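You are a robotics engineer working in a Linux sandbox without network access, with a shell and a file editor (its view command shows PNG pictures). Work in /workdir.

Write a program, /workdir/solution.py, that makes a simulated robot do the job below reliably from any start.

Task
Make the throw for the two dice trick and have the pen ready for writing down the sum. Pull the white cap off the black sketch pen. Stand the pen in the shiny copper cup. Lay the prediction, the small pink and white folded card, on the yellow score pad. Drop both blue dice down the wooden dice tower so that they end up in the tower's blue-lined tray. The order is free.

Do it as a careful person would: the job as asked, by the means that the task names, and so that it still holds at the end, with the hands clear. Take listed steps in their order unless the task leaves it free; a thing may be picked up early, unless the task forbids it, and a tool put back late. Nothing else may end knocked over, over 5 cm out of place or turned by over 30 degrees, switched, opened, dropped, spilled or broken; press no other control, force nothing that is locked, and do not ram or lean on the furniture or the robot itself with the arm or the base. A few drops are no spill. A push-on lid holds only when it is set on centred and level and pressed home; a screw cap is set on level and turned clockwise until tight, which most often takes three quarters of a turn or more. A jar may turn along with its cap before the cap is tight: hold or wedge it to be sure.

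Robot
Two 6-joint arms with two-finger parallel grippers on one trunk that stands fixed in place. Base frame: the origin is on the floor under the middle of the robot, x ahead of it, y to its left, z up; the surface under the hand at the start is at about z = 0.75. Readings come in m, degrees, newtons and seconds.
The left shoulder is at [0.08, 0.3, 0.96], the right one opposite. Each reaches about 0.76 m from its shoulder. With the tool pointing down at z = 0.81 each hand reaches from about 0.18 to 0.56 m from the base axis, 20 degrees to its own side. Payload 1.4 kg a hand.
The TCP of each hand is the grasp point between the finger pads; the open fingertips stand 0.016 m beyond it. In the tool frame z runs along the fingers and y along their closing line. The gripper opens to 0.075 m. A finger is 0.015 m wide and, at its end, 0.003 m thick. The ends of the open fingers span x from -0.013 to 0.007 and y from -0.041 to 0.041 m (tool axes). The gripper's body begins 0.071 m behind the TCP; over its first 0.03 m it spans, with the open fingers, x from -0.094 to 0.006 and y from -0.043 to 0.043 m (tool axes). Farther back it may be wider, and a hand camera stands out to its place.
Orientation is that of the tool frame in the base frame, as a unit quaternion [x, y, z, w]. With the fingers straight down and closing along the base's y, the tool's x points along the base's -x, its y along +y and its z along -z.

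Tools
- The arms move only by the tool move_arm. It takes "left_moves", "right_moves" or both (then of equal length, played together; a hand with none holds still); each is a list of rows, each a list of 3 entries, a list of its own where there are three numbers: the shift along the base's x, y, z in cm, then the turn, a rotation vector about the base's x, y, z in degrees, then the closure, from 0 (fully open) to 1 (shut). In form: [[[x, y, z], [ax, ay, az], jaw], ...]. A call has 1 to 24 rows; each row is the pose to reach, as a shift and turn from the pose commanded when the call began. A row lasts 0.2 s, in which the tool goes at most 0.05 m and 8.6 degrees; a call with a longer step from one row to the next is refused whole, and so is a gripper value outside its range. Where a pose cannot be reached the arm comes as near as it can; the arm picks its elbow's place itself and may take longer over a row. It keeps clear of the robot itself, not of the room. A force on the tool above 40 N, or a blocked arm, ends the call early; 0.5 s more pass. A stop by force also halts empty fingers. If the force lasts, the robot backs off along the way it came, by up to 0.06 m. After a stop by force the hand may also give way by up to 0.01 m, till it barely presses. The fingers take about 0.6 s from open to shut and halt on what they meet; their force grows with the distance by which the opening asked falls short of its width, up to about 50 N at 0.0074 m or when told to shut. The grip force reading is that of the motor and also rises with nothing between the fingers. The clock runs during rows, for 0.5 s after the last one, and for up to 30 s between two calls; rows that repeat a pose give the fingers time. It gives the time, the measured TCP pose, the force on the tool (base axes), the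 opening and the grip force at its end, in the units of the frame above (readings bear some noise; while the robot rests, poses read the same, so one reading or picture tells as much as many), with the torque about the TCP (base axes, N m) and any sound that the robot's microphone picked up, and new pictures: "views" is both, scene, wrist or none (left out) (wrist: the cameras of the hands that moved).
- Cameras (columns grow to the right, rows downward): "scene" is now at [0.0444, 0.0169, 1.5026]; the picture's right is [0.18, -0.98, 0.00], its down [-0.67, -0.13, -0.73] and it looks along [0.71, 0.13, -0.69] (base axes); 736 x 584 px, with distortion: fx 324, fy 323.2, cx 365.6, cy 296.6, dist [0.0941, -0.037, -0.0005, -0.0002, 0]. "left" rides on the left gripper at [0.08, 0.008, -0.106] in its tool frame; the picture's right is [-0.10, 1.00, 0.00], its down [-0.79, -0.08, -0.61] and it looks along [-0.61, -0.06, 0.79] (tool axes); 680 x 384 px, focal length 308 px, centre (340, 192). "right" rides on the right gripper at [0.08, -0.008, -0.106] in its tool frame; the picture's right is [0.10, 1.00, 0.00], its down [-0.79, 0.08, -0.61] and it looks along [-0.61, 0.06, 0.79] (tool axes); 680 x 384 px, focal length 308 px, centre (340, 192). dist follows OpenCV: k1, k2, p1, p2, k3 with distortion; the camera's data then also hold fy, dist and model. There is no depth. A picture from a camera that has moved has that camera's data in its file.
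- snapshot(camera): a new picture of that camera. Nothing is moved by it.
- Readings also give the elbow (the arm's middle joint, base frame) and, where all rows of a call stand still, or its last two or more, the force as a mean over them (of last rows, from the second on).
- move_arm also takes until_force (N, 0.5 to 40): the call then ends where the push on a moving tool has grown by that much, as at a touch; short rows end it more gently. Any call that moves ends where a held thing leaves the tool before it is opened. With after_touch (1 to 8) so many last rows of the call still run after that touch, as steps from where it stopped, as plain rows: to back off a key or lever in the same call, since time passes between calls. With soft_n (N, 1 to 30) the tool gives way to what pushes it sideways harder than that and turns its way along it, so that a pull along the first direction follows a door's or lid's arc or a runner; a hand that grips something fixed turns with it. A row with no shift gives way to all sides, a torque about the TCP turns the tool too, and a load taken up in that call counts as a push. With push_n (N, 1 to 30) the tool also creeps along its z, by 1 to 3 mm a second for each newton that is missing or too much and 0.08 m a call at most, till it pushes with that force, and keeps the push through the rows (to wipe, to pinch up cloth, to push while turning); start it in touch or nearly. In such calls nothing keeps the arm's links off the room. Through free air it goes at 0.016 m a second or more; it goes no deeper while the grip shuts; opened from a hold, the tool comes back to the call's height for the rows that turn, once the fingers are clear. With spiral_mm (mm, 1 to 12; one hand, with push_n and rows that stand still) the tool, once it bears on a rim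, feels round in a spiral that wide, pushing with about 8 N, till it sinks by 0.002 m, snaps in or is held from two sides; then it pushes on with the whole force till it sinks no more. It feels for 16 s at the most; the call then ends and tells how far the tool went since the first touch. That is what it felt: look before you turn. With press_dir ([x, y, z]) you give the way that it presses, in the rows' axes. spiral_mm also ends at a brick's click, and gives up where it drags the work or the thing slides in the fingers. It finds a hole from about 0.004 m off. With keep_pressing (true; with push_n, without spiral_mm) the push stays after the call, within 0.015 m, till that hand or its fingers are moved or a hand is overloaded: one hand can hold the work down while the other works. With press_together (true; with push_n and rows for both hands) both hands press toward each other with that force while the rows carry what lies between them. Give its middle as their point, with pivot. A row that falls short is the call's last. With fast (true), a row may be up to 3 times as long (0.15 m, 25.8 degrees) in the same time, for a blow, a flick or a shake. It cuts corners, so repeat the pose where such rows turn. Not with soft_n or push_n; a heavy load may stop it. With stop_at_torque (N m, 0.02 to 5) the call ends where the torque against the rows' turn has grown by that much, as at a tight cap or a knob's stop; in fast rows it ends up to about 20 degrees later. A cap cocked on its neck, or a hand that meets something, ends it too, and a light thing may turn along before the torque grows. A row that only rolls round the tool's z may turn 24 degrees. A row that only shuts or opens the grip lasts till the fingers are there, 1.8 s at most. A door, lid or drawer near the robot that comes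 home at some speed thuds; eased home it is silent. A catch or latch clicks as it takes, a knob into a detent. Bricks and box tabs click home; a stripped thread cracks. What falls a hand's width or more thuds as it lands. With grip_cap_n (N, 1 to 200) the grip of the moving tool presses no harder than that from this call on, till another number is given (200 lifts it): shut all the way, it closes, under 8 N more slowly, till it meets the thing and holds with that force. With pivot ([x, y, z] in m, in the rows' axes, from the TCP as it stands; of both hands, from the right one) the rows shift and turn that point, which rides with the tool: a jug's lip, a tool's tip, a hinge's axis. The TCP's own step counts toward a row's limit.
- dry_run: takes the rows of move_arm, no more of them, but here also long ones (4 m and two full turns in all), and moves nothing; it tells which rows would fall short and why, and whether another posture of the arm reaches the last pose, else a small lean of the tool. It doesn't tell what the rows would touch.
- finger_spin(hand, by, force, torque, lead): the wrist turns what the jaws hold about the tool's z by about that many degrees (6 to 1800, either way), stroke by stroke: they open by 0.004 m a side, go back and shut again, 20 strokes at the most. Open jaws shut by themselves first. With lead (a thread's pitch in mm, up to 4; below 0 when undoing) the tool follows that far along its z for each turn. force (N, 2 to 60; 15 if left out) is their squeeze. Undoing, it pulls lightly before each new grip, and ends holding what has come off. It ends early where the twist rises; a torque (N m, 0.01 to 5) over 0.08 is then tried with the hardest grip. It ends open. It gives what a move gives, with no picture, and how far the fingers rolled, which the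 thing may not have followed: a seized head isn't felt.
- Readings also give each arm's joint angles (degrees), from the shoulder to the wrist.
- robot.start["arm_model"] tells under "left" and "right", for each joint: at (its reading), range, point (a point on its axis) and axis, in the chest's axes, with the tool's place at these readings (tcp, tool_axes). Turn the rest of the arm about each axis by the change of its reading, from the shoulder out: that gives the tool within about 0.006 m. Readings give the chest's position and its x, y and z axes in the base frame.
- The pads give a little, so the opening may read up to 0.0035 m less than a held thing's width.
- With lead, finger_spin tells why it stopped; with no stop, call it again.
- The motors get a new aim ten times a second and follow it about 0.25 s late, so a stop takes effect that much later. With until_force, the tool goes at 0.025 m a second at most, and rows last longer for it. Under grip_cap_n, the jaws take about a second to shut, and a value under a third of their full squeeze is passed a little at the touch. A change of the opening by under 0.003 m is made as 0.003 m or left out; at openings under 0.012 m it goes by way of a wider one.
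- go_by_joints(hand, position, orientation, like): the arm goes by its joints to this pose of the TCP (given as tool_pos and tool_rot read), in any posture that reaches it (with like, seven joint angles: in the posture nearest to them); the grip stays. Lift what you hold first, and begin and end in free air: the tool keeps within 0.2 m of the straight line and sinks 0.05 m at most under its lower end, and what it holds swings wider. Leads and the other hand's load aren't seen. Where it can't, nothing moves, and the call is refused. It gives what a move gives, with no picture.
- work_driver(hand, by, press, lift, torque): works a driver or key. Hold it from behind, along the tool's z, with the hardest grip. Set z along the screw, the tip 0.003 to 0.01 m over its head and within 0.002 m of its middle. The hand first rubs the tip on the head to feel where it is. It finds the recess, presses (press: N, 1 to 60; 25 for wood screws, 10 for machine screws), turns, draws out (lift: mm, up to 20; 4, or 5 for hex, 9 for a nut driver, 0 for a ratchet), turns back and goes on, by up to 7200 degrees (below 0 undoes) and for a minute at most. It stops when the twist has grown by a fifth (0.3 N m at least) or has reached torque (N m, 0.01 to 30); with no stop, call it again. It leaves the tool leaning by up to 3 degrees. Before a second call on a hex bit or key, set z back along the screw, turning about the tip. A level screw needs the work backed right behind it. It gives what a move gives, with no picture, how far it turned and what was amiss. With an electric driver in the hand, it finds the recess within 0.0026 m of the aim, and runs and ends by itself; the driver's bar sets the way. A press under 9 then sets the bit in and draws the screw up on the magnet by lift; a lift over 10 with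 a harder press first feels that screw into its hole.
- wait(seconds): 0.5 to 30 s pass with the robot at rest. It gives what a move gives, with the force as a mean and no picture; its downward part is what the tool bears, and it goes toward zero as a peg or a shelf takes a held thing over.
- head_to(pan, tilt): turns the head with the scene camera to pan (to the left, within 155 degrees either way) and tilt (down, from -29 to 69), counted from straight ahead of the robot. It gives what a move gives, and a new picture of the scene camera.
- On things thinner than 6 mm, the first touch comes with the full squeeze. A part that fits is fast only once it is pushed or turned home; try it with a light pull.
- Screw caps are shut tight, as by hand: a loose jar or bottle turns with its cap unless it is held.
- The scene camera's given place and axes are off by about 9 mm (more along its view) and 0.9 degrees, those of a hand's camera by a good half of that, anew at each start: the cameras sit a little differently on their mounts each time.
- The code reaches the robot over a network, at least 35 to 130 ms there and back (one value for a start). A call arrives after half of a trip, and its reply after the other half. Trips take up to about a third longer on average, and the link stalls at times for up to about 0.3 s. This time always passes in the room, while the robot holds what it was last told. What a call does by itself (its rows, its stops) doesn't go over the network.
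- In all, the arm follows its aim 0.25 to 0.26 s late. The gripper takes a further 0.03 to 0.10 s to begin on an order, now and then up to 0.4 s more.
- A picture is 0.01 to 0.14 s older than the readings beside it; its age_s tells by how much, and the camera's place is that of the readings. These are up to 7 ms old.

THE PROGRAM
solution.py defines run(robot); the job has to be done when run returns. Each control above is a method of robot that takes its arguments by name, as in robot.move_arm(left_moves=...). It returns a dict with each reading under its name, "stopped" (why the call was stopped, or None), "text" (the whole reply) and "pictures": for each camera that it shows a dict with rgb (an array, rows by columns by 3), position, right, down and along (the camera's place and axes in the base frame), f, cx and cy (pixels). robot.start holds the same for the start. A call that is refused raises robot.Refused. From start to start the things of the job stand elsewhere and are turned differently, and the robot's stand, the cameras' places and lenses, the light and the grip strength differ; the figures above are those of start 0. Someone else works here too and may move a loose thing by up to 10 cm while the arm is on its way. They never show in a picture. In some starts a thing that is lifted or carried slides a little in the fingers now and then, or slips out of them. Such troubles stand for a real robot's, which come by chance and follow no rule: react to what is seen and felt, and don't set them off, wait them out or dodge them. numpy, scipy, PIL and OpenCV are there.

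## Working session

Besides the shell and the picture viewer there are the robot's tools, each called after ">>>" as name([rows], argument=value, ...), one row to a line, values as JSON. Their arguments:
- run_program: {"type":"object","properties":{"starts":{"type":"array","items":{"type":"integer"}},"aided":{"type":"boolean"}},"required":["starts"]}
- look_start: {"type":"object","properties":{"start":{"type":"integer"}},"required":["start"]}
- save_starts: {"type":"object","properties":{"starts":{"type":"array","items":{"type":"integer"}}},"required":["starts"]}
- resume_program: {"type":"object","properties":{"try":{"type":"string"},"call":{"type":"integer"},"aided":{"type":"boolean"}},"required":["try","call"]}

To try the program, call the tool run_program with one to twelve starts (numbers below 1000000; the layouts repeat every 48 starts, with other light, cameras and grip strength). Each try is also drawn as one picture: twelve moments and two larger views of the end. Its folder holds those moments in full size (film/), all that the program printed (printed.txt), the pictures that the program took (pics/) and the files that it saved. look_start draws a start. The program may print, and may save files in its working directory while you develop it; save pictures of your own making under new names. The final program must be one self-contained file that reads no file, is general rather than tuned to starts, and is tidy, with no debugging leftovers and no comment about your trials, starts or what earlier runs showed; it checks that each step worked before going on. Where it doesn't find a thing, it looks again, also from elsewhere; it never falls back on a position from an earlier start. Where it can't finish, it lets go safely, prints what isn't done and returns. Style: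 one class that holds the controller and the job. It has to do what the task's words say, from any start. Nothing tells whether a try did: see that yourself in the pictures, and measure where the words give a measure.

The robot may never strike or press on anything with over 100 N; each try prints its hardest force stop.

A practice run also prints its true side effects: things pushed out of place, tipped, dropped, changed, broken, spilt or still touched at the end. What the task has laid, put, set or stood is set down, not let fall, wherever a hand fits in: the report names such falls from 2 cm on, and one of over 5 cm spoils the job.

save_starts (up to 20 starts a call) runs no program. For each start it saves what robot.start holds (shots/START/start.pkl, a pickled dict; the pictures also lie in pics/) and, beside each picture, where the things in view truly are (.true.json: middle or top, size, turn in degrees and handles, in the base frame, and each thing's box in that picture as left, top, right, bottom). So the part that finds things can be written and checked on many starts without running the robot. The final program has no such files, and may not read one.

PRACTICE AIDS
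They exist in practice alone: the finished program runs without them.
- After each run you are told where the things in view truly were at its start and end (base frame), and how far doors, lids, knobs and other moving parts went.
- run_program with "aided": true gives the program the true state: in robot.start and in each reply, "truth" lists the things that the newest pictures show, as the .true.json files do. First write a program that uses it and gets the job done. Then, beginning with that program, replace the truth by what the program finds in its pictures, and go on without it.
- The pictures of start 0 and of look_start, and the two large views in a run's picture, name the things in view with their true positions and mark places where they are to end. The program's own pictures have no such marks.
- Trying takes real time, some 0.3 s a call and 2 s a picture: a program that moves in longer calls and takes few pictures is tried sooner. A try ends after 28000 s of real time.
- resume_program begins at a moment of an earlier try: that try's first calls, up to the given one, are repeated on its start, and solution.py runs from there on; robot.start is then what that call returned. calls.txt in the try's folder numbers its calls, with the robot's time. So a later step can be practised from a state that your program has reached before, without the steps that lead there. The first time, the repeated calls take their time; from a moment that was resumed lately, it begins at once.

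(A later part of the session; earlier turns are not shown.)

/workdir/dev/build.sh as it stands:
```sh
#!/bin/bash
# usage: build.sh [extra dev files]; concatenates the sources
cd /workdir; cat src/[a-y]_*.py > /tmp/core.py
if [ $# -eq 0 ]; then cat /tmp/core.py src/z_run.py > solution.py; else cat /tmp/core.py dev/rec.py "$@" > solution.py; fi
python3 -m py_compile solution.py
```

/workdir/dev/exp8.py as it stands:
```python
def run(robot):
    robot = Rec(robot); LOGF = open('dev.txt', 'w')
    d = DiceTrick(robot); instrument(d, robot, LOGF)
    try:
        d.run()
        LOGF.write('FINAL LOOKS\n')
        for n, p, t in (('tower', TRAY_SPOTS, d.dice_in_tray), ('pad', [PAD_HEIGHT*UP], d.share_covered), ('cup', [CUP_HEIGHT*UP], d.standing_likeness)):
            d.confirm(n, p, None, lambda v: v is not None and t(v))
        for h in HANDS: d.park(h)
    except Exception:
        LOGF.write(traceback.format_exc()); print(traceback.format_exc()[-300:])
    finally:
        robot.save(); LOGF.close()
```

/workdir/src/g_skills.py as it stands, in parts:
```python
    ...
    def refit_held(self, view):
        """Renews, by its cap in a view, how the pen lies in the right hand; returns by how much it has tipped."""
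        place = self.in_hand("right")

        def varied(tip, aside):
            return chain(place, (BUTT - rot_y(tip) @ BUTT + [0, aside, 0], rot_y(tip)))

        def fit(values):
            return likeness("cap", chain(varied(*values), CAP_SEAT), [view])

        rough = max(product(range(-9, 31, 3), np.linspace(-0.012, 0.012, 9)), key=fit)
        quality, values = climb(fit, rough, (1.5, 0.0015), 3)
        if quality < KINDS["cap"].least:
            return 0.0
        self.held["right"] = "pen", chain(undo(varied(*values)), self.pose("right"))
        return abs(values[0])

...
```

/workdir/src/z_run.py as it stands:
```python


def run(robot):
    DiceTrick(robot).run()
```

View /workdir/runs/046_start4809/film.png

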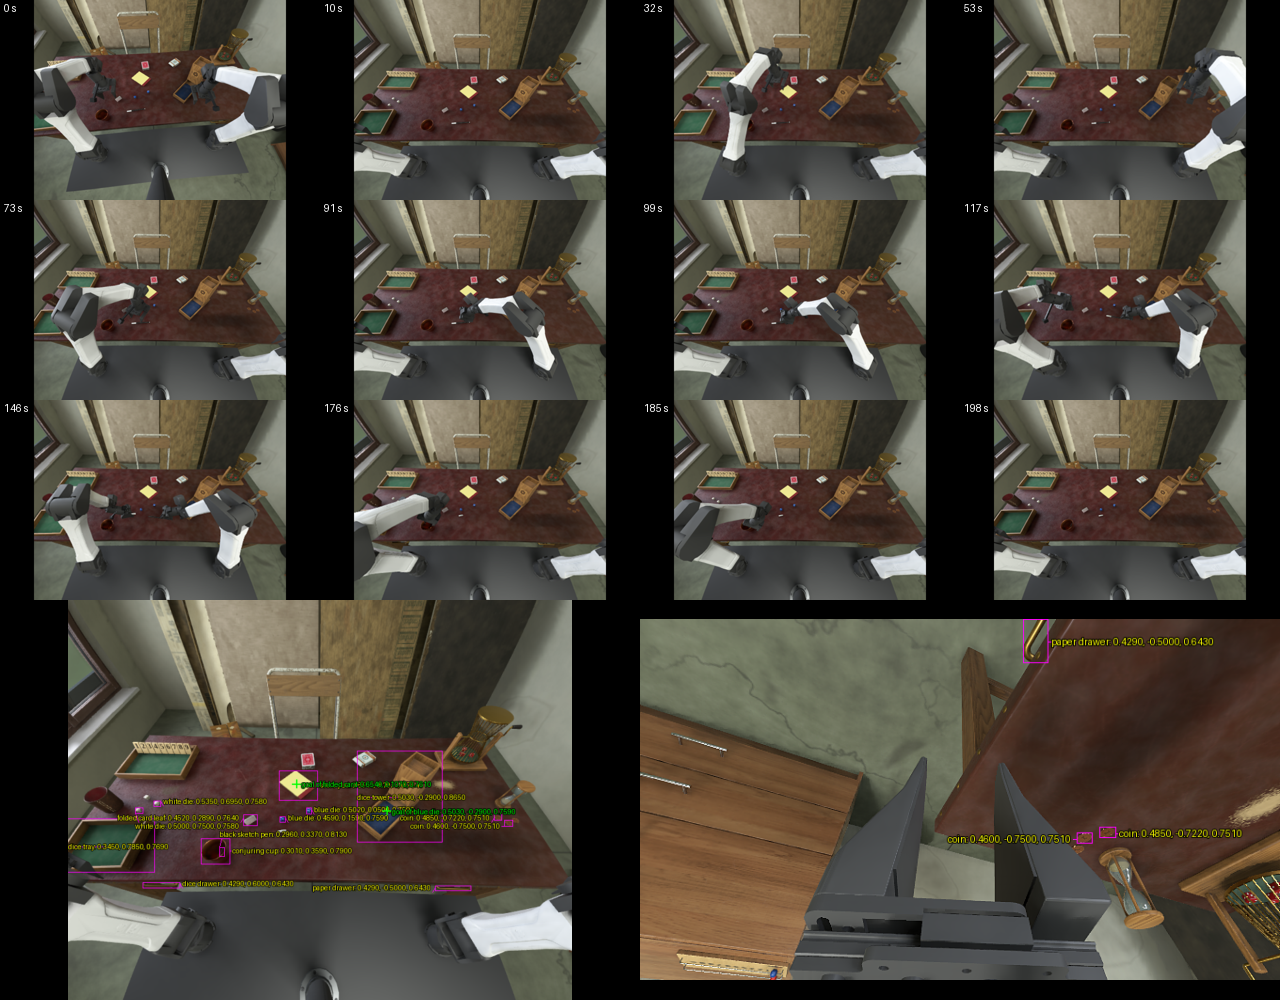

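```bash
cd /workdir; python3 dev/v.py 046_start4809 39 45 54 63; python3 - <<'EOF'
import pickle
L=pickle.load(open('/workdir/runs/046_start4809/log.pkl','rb'))
for i in range(38,60):
    r=L[i][2]
    if 'left_width' in r: print(i,L[i][0],r['left_width'],r['right_width'],r['left_gripper_force'],r['stopped'], [l for l in r['text'].splitlines() if 'sound' in l or 'hear' in l])
EOF
```

```text
38 move_arm 0.0304 0.0068 0.0 None []
39 move_arm 0.0304 0.0068 0.0 None []
40 move_arm 0.0304 0.0068 0.1 None []
41 move_arm 0.0304 0.0068 0.1 None []
42 move_arm 0.0049 0.0068 59.1 None []
43 move_arm 0.0049 0.0068 59.1 None ['heard: pop']
44 move_arm 0.0049 0.0068 59.2 None []
45 move_arm 0.0049 0.0068 58.6 None []
46 move_arm 0.0049 0.0068 58.9 None []
47 move_arm 0.0049 0.0068 59.6 None []
48 move_arm 0.0049 0.0068 58.3 None []
49 move_arm 0.0047 0.0068 59.4 None []
50 move_arm 0.0299 0.0068 0.0 None []
51 move_arm 0.0299 0.0068 0.0 None []
52 move_arm 0.0359 0.0068 0.1 None []
53 move_arm 0.0359 0.0068 0.1 None []
54 move_arm 0.0359 0.0068 0.1 None []
55 move_arm 0.0359 0.0068 0.0 None []
56 move_arm 0.0359 0.0068 0.0 None []
57 move_arm 0.006 0.0068 58.7 None []
58 move_arm 0.006 0.0356 59.2 None []
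59 move_arm 0.006 0.0356 59.1 None []
```

```bash
cd /workdir; sed -i 's/product(range(-9, 31, 3), np.linspace/product(range(-15, 31, 3), np.linspace/' src/g_skills.py; python3 - <<'EOF'
s=open('/workdir/dev/exp17.py').read();s=s[s.index('def run'):]
open('/workdir/dev/exp17.py','w').write("CASES = {4803: ('pen', 13.0, 'pen'), 4805: ('pen', 22.0, 'pen'), 4807: ('pen', 9.0, 'pen'), 4811: ('pen', 17.0, 'pen'),\n 4809: ('cap', 'cross', 'pen'), 4810: ('barrel', 'other', 'pen'), 4816: ('barrel', 'travel', 'pen'), 4818: ('pen', 'cross', 'pen')}\n"+s)
EOF
dev/build.sh dev/exp17.py
```

```text
(no output)
```

>>> run_program(starts=[4803,4805,4807,4811,4809,4810,4816,4818])

```text
start 4803: the program ran to its end; ended at 212 s after 80 calls; force stops 0; side effects: none; picture: runs/047_start4803/film.png
truly, at the start (base frame, m): black sketch pen middle [0.395, 0.094, 0.755], turned -85.0 degrees; copper cup top [0.444, 0.274, 0.754], turned -100.0 degrees; folded card middle [0.53, 0.216, 0.75], turned -170.0 degrees; score pad middle [0.664, 0.194, 0.754], turned 114.0 degrees; blue die middle [0.427, -0.042, 0.759], turned -93.0 degrees; dice tower middle [0.546, -0.247, 0.865], turned -133.0 degrees; blue die middle [0.56, 0.069, 0.759], turned -114.0 degrees; conjuring cup middle [0.444, 0.274, 0.79], turned -100.0 degrees; folded card leaf middle [0.529, 0.223, 0.764], turned to 0.3 degrees (shut -50.0, open 120.0); pen cap middle [0.39, 0.151, 0.755], turned -85.0 degrees; dice drawer middle [0.479, 0.55, 0.643], slid to 0.0 (shut 0.0, open 0.3); paper drawer middle [0.479, -0.55, 0.643], slid to 0.0 (shut 0.0, open 0.3); white die middle [0.585, 0.645, 0.758], turned -40.0 degrees
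truly, at the end (base frame, m): black sketch pen middle [0.458, 0.294, 0.814], turned -120.0 degrees; folded card middle [0.53, 0.216, 0.75], turned -170.0 degrees; score pad middle [0.664, 0.194, 0.754], turned 114.0 degrees; blue die middle [0.427, -0.042, 0.759], turned -93.0 degrees; dice tower middle [0.546, -0.247, 0.865], turned -133.0 degrees; blue die middle [0.56, 0.069, 0.759], turned -114.0 degrees; dice tray middle [0.395, 0.735, 0.769], turned -88.0 degrees; conjuring cup middle [0.444, 0.274, 0.79], turned -100.0 degrees
truly, parts that move: folded card leaf turns from -50 (shut) to 120 (open) degrees: 0.3 at the start, 0.3 to 0.3 on the way, 0.3 at the end; dice drawer slides from 0 (shut) to 300 (open) mm: 0 at the start, 0 to 0 on the way, 0 at the end; paper drawer slides from 0 (shut) to 300 (open) mm: 0 at the start, 0 to 0 on the way, 0 at the end; card box tongue turns from 0 (shut) to 95 (open) degrees: -7 at the start, -7 to -7 on the way, -7 at the end; card box flap turns from 0 (shut) to 90 (open) degrees: 37 at the start, 37 to 37 on the way, 37 at the end
Done: the cap off the pen and the pen in the cup

start 4805: the program ran to its end; ended at 230 s after 84 calls; force stops 0; side effects: none; picture: runs/047_start4805/film.png
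truly, at the start (base frame, m): black sketch pen middle [0.395, 0.044, 0.755], turned -85.0 degrees; folded card middle [0.49, 0.09, 0.75], turned -155.0 degrees; score pad middle [0.635, 0.203, 0.754], turned 90.0 degrees; blue die middle [0.458, -0.056, 0.759], turned 126.0 degrees; dice tower middle [0.601, -0.247, 0.865], turned -107.0 degrees; blue die middle [0.653, -0.044, 0.759], turned -161.0 degrees; conjuring cup middle [0.389, 0.186, 0.79], turned 121.0 degrees; pen cap middle [0.39, 0.101, 0.755], turned -85.0 degrees; folded card leaf middle [0.487, 0.096, 0.764], turned to 0.3 degrees (shut -50.0, open 120.0); dice drawer middle [0.479, 0.5, 0.643], slid to 0.0 (shut 0.0, open 0.3); white die middle [0.585, 0.595, 0.758], turned -40.0 degrees; paper drawer middle [0.479, -0.6, 0.643], slid to 0.0 (shut 0.0, open 0.3); white die middle [0.55, 0.65, 0.758], turned -78.0 degrees; dice tray middle [0.395, 0.685, 0.769], turned -88.0 degrees; white die middle [0.615, 0.65, 0.758], turned -110.0 degrees
truly, at the end (base frame, m): black sketch pen middle [0.389, 0.187, 0.818], turned -123.0 degrees; folded card middle [0.49, 0.09, 0.75], turned -155.0 degrees; score pad middle [0.635, 0.203, 0.754], turned 90.0 degrees; blue die middle [0.458, -0.056, 0.759], turned 126.0 degrees; dice tower middle [0.601, -0.247, 0.865], turned -107.0 degrees; blue die middle [0.653, -0.044, 0.759], turned -161.0 degrees; dice tray middle [0.395, 0.685, 0.769], turned -88.0 degrees; white die middle [0.55, 0.65, 0.758], turned -78.0 degrees; dice drawer middle [0.479, 0.5, 0.643], slid to 0.0 (shut 0.0, open 0.3)
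truly, parts that move: folded card leaf turns from -50 (shut) to 120 (open) degrees: 0.3 at the start, 0.3 to 0.3 on the way, 0.3 at the end; dice drawer slides from 0 (shut) to 300 (open) mm: 0 at the start, 0 to 0 on the way, 0 at the end; paper drawer slides from 0 (shut) to 300 (open) mm: 0 at the start, 0 to 0 on the way, 0 at the end; card box tongue turns from 0 (shut) to 95 (open) degrees: -7 at the start, -7 to -7 on the way, -7 at the end; card box flap turns from 0 (shut) to 90 (open) degrees: 37 at the start, 37 to 37 on the way, 37 at the end
Done: the cap off the pen and the pen in the cup

start 4807: the program ran to its end; ended at 222 s after 85 calls; force stops 0; side effects: none; picture: runs/047_start4807/film.png
truly, at the start (base frame, m): black sketch pen middle [0.395, 0.144, 0.755], turned -85.0 degrees; folded card middle [0.513, 0.369, 0.75], turned 49.0 degrees; score pad middle [0.617, 0.191, 0.754], turned -147.0 degrees; blue die middle [0.381, 0.002, 0.759], turned 88.0 degrees; dice tower middle [0.61, -0.076, 0.865], turned -69.0 degrees; blue die middle [0.649, 0.075, 0.759], turned 141.0 degrees; conjuring cup middle [0.326, 0.344, 0.79], turned 88.0 degrees; pen cap middle [0.39, 0.201, 0.755], turned -85.0 degrees; folded card leaf middle [0.518, 0.364, 0.764], turned to 0.3 degrees (shut -50.0, open 120.0); paper drawer middle [0.479, -0.5, 0.643], slid to 0.0 (shut 0.0, open 0.3)
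truly, at the end (base frame, m): black sketch pen middle [0.325, 0.342, 0.818], turned -102.0 degrees; folded card middle [0.513, 0.369, 0.75], turned 49.0 degrees; score pad middle [0.617, 0.191, 0.754], turned -147.0 degrees; blue die middle [0.381, 0.002, 0.759], turned 88.0 degrees; dice tower middle [0.61, -0.076, 0.865], turned -69.0 degrees; blue die middle [0.649, 0.075, 0.759], turned 141.0 degrees; conjuring cup middle [0.326, 0.344, 0.79], turned 88.0 degrees; dice tray middle [0.395, 0.785, 0.769], turned -88.0 degrees; pen cap middle [0.327, 0.196, 0.755], turned -140.0 degrees
truly, parts that move: folded card leaf turns from -50 (shut) to 120 (open) degrees: 0.3 at the start, 0.3 to 0.3 on the way, 0.3 at the end; paper drawer slides from 0 (shut) to 300 (open) mm: 0 at the start, 0 to 0 on the way, 0 at the end; card box tongue turns from 0 (shut) to 95 (open) degrees: -7 at the start, -7 to -7 on the way, -7 at the end; card box flap turns from 0 (shut) to 90 (open) degrees: 37 at the start, 37 to 37 on the way, 37 at the end; dice drawer slides from 0 (shut) to 300 (open) mm: 0 at the start, 0 to 0 on the way, 0 at the end
Done: the cap off the pen and the pen in the cup

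start 4811: the program ran to its end; ended at 216 s after 84 calls; force stops 0; side effects: none; picture: runs/047_start4811/film.png
truly, at the start (base frame, m): black sketch pen middle [0.345, 0.044, 0.755], turned -85.0 degrees; copper cup top [0.41, 0.1, 0.754], turned 176.0 degrees; folded card middle [0.423, 0.283, 0.75], turned -63.0 degrees; score pad middle [0.651, 0.063, 0.754], turned -142.0 degrees; blue die middle [0.364, -0.079, 0.759], turned 113.0 degrees; dice tower middle [0.543, -0.385, 0.865], turned 133.0 degrees; blue die middle [0.585, -0.125, 0.759], turned -180.0 degrees; folded card leaf middle [0.416, 0.28, 0.764], turned to 0.3 degrees (shut -50.0, open 120.0); conjuring cup middle [0.41, 0.1, 0.79], turned 176.0 degrees; pen cap middle [0.34, 0.101, 0.755], turned -85.0 degrees; dice drawer middle [0.429, 0.5, 0.643], slid to 0.0 (shut 0.0, open 0.3); white die middle [0.535, 0.595, 0.758], turned -40.0 degrees; dice tray middle [0.345, 0.685, 0.769], turned -88.0 degrees; white die middle [0.565, 0.65, 0.758], turned -110.0 degrees; card box tongue middle [0.794, -0.286, 0.769], turned to -7.0 degrees (shut 0.0, open 95.0); card box flap middle [0.793, -0.285, 0.758], turned to 37.0 degrees (shut 0.0, open 90.0)
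truly, at the end (base frame, m): black sketch pen middle [0.407, 0.1, 0.818], turned 81.0 degrees; score pad middle [0.651, 0.063, 0.754], turned -142.0 degrees; blue die middle [0.364, -0.079, 0.759], turned 113.0 degrees; dice tower middle [0.543, -0.385, 0.865], turned 133.0 degrees; blue die middle [0.585, -0.125, 0.759], turned -180.0 degrees; dice tray middle [0.345, 0.685, 0.769], turned -88.0 degrees; white die middle [0.5, 0.65, 0.758], turned -78.0 degrees; paper drawer middle [0.429, -0.6, 0.643], slid to 0.0 (shut 0.0, open 0.3); dice drawer middle [0.429, 0.5, 0.643], slid to 0.0 (shut 0.0, open 0.3); folded card leaf middle [0.416, 0.28, 0.764], turned to 0.3 degrees (shut -50.0, open 120.0); white die middle [0.535, 0.595, 0.758], turned -40.0 degrees
truly, parts that move: folded card leaf turns from -50 (shut) to 120 (open) degrees: 0.3 at the start, 0.3 to 0.3 on the way, 0.3 at the end; dice drawer slides from 0 (shut) to 300 (open) mm: 0 at the start, 0 to 0 on the way, 0 at the end; card box tongue turns from 0 (shut) to 95 (open) degrees: -7 at the start, -7 to -7 on the way, -7 at the end; card box flap turns from 0 (shut) to 90 (open) degrees: 37 at the start, 37 to 37 on the way, 37 at the end; paper drawer slides from 0 (shut) to 300 (open) mm: 0 at the start, 0 to 0 on the way, 0 at the end
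Done: the cap off the pen and the pen in the cup

start 4809: the program ran to its end; ended at 268 s after 103 calls; force stops 0; side effects: none; picture: runs/047_start4809/film.png
truly, at the start (base frame, m): black sketch pen middle [0.345, 0.144, 0.755], turned -85.0 degrees; folded card middle [0.457, 0.293, 0.75], turned -50.0 degrees; score pad middle [0.654, 0.107, 0.754], turned 137.0 degrees; blue die middle [0.459, 0.159, 0.759], turned 101.0 degrees; dice tower middle [0.503, -0.29, 0.865], turned -136.0 degrees; blue die middle [0.502, 0.05, 0.759], turned -105.0 degrees; folded card leaf middle [0.452, 0.289, 0.764], turned to 0.3 degrees (shut -50.0, open 120.0); conjuring cup middle [0.301, 0.359, 0.79], turned 77.0 degrees; pen cap middle [0.34, 0.201, 0.755], turned -85.0 degrees; paper drawer middle [0.429, -0.5, 0.643], slid to 0.0 (shut 0.0, open 0.3)
truly, at the end (base frame, m): black sketch pen middle [0.302, 0.359, 0.818], turned 83.0 degrees; folded card middle [0.457, 0.293, 0.75], turned -50.0 degrees; score pad middle [0.654, 0.107, 0.754], turned 137.0 degrees; blue die middle [0.459, 0.159, 0.759], turned 101.0 degrees; dice tower middle [0.503, -0.29, 0.865], turned -136.0 degrees; blue die middle [0.502, 0.05, 0.759], turned -105.0 degrees; conjuring cup middle [0.301, 0.359, 0.79], turned 77.0 degrees; dice tray middle [0.345, 0.785, 0.769], turned -88.0 degrees; dice drawer middle [0.429, 0.6, 0.643], slid to 0.0 (shut 0.0, open 0.3); coin middle [0.46, -0.75, 0.751], turned -90.0 degrees; paper drawer middle [0.429, -0.5, 0.643], slid to 0.0 (shut 0.0, open 0.3); folded card leaf middle [0.452, 0.289, 0.764], turned to 0.3 degrees (shut -50.0, open 120.0); coin middle [0.485, -0.722, 0.751], turned -10.0 degrees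; white die middle [0.5, 0.75, 0.758], turned -78.0 degrees; white die middle [0.535, 0.695, 0.758], turned -40.0 degrees
truly, parts that move: folded card leaf turns from -50 (shut) to 120 (open) degrees: 0.3 at the start, 0.3 to 0.3 on the way, 0.3 at the end; paper drawer slides from 0 (shut) to 300 (open) mm: 0 at the start, 0 to 0 on the way, 0 at the end; dice drawer slides from 0 (shut) to 300 (open) mm: 0 at the start, 0 to 0 on the way, 0 at the end; card box tongue turns from 0 (shut) to 95 (open) degrees: -7 at the start, -7 to -7 on the way, -7 at the end; card box flap turns from 0 (shut) to 90 (open) degrees: 37 at the start, 37 to 37 on the way, 37 at the end; card box right tab turns from 90 (shut) to 95 (open) degrees: 80 at the start, 80 to 80 on the way, 80 at the end
slip cap cross [0.403 0.217 0.866]
Setback: the left arm was stopped: injected slip
Done: the cap off the pen and the pen in the cup

start 4810: the program ran to its end; ended at 358 s after 138 calls; force stops 0; side effects: none; picture: runs/047_start4810/film.png
truly, at the start (base frame, m): black sketch pen middle [0.345, 0.094, 0.755], turned -85.0 degrees; folded card middle [0.496, 0.291, 0.75], turned -71.0 degrees; score pad middle [0.538, 0.067, 0.754], turned -72.0 degrees; blue die middle [0.398, -0.063, 0.759], turned -93.0 degrees; dice tower middle [0.513, -0.266, 0.865], turned -128.0 degrees; blue die middle [0.657, 0.02, 0.759], turned 118.0 degrees; conjuring cup middle [0.304, 0.322, 0.79], turned 8.0 degrees; folded card leaf middle [0.489, 0.289, 0.764], turned to 0.3 degrees (shut -50.0, open 120.0); pen cap middle [0.34, 0.151, 0.755], turned -85.0 degrees; dice drawer middle [0.429, 0.55, 0.643], slid to 0.0 (shut 0.0, open 0.3); white die middle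 [0.535, 0.645, 0.758], turned -40.0 degrees; card box tongue middle [0.794, -0.236, 0.769], turned to -7.0 degrees (shut 0.0, open 95.0); card box flap middle [0.793, -0.235, 0.758], turned to 37.0 degrees (shut 0.0, open 90.0); card box middle [0.824, -0.277, 0.76], turned -144.0 degrees
truly, at the end (base frame, m): black sketch pen middle [0.302, 0.324, 0.818], turned -99.0 degrees; folded card middle [0.496, 0.291, 0.75], turned -71.0 degrees; score pad middle [0.538, 0.067, 0.754], turned -72.0 degrees; blue die middle [0.398, -0.063, 0.759], turned -93.0 degrees; dice tower middle [0.513, -0.266, 0.865], turned -128.0 degrees; blue die middle [0.657, 0.02, 0.759], turned 118.0 degrees; conjuring cup middle [0.304, 0.322, 0.79], turned 8.0 degrees; dice tray middle [0.345, 0.735, 0.769], turned -88.0 degrees; dice drawer middle [0.429, 0.55, 0.643], slid to 0.0 (shut 0.0, open 0.3); paper drawer middle [0.429, -0.55, 0.643], slid to 0.0 (shut 0.0, open 0.3); white die middle [0.5, 0.7, 0.758], turned -78.0 degrees; white die middle [0.535, 0.645, 0.758], turned -40.0 degrees; coin middle [0.46, -0.8, 0.751], turned -90.0 degrees
truly, parts that move: folded card leaf turns from -50 (shut) to 120 (open) degrees: 0.3 at the start, 0.3 to 0.3 on the way, 0.3 at the end; dice drawer slides from 0 (shut) to 300 (open) mm: 0 at the start, 0 to 0 on the way, 0 at the end; card box tongue turns from 0 (shut) to 95 (open) degrees: -7 at the start, -7 to -7 on the way, -7 at the end; card box flap turns from 0 (shut) to 90 (open) degrees: 37 at the start, 37 to 37 on the way, 37 at the end; paper drawer slides from 0 (shut) to 300 (open) mm: 0 at the start, 0 to 0 on the way, 0 at the end
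slip barrel other [ 0.367 -0.077  0.8  ]
Setback: the barrel has slipped out of the right hand
Done: the cap off the pen and the pen in the cup

start 4816: the program ran to its end; ended at 311 s after 120 calls; force stops 0; side effects: none; picture: runs/047_start4816/film.png
truly, at the start (base frame, m): black sketch pen middle [0.395, 0.144, 0.755], turned -85.0 degrees; copper cup top [0.537, 0.302, 0.754], turned -3.0 degrees; folded card middle [0.526, 0.384, 0.75], turned 64.0 degrees; score pad middle [0.674, 0.137, 0.754], turned -178.0 degrees; blue die middle [0.528, 0.068, 0.759], turned -163.0 degrees; dice tower middle [0.562, -0.244, 0.865], turned -178.0 degrees; blue die middle [0.684, -0.015, 0.759], turned 100.0 degrees; pen cap middle [0.39, 0.201, 0.755], turned -85.0 degrees; conjuring cup middle [0.537, 0.302, 0.79], turned -3.0 degrees; folded card leaf middle [0.532, 0.381, 0.764], turned to 0.3 degrees (shut -50.0, open 120.0); paper drawer middle [0.479, -0.5, 0.643], slid to 0.0 (shut 0.0, open 0.3)
truly, at the end (base frame, m): black sketch pen middle [0.537, 0.278, 0.815], turned -147.0 degrees; copper cup top [0.537, 0.302, 0.754], turned -3.0 degrees; folded card middle [0.526, 0.384, 0.75], turned 64.0 degrees; score pad middle [0.674, 0.137, 0.754], turned -178.0 degrees; blue die middle [0.528, 0.068, 0.759], turned -163.0 degrees; dice tower middle [0.562, -0.244, 0.865], turned -178.0 degrees; blue die middle [0.684, -0.015, 0.759], turned 100.0 degrees; dice tray middle [0.395, 0.785, 0.769], turned -88.0 degrees; dice drawer middle [0.479, 0.6, 0.643], slid to 0.0 (shut 0.0, open 0.3); folded card leaf middle [0.532, 0.381, 0.764], turned to 0.3 degrees (shut -50.0, open 120.0); pen cap middle [0.347, 0.193, 0.755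], turned -141.0 degrees
truly, parts that move: folded card leaf turns from -50 (shut) to 120 (open) degrees: 0.3 at the start, 0.3 to 0.3 on the way, 0.3 at the end; paper drawer slides from 0 (shut) to 300 (open) mm: 0 at the start, 0 to 0 on the way, 0 at the end; dice drawer slides from 0 (shut) to 300 (open) mm: 0 at the start, 0 to 0 on the way, 0 at the end; card box tongue turns from 0 (shut) to 95 (open) degrees: -7 at the start, -7 to -7 on the way, -7 at the end; card box flap turns from 0 (shut) to 90 (open) degrees: 37 at the start, 37 to 37 on the way, 37 at the end
slip barrel travel [ 0.451 -0.009  0.812]
Setback: the left arm was stopped: injected slip
Done: the cap off the pen and the pen in the cup

start 4818: the program ran to its end; ended at 266 s after 100 calls; force stops 0; side effects: none; picture: runs/047_start4818/film.png
truly, at the start (base frame, m): black sketch pen middle [0.445, 0.094, 0.755], turned -85.0 degrees; folded card middle [0.569, 0.329, 0.75], turned -149.0 degrees; score pad middle [0.609, 0.18, 0.754], turned -149.0 degrees; blue die middle [0.5, 0.002, 0.759], turned 143.0 degrees; dice tower middle [0.609, -0.184, 0.865], turned -78.0 degrees; blue die middle [0.711, -0.037, 0.759], turned 153.0 degrees; conjuring cup middle [0.415, 0.241, 0.79], turned 13.0 degrees; pen cap middle [0.44, 0.151, 0.755], turned -85.0 degrees; folded card leaf middle [0.566, 0.336, 0.764], turned to 0.3 degrees (shut -50.0, open 120.0); dice drawer middle [0.529, 0.55, 0.643], slid to 0.0 (shut 0.0, open 0.3); paper drawer middle [0.529, -0.55, 0.643], slid to 0.0 (shut 0.0, open 0.3); white die middle [0.635, 0.645, 0.758], turned -40.0 degrees
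truly, at the end (base frame, m): black sketch pen middle [0.414, 0.24, 0.818], turned -124.0 degrees; folded card middle [0.569, 0.329, 0.75], turned -149.0 degrees; score pad middle [0.609, 0.18, 0.754], turned -149.0 degrees; blue die middle [0.5, 0.002, 0.759], turned 143.0 degrees; dice tower middle [0.609, -0.184, 0.865], turned -78.0 degrees; blue die middle [0.711, -0.037, 0.759], turned 153.0 degrees; dice tray middle [0.445, 0.735, 0.769], turned -88.0 degrees; conjuring cup middle [0.415, 0.241, 0.79], turned 12.0 degrees
truly, parts that move: folded card leaf turns from -50 (shut) to 120 (open) degrees: 0.3 at the start, 0.3 to 0.3 on the way, 0.3 at the end; dice drawer slides from 0 (shut) to 300 (open) mm: 0 at the start, 0 to 0 on the way, 0 at the end; paper drawer slides from 0 (shut) to 300 (open) mm: 0 at the start, 0 to 0 on the way, 0 at the end
slip pen cross [ 0.423 -0.06   0.798]
Setback: the right arm was stopped: injected slip
Done: the cap off the pen and the pen in the cup
```

```bash
cd /workdir; for r in runs/047_*; do echo -n "${r##*start}: "; grep "refit_held\|TROUBLE" $r/dev.txt | awk '{printf "%s %s | ", $4,$5}'; echo; done; python3 dev/mock.py 10 20 msq & python3 dev/mock.py 20 30 msq; wait
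```

```text
4803: 12.38 #37 | 1.875 #45 | 
4805: 23.25 #38 | 0.375 #46 | 
4807: 10.12 #37 | 0 #45 | 
4809: 0.375 #39 | arm was | 
4810: 0.75 #41 | has slipped | 
4811: 17.62 #40 | 0.375 #48 | 
4816: 0.375 #38 | arm was | 
4818: arm was | 1.125 #65 | 
12 ok 339s {'tower#2': 1} {'the right arm was stopped: left the tool': 1, 'the second die has been moved': 1, 'the first die has been moved': 1} fall a die 0.25 moved a die [ 0.4  -0.19] moved a die [ 0.32 -0.24] moved b die [ 0.69 -0.07]
16 FAIL 293s  {'the first die has been moved': 1, 'the right arm was stopped: left the tool': 1, 'no hand reaches the second die': 6, 'the card has been moved': 1} moved a die [0.45 0.13] fall a die 0.23 moved a die [ 0.66 -0.16] moved card [0.61 0.38]
```

```bash
cd /workdir; dev/build.sh dev/exp8.py
```

```text
(no output)
```

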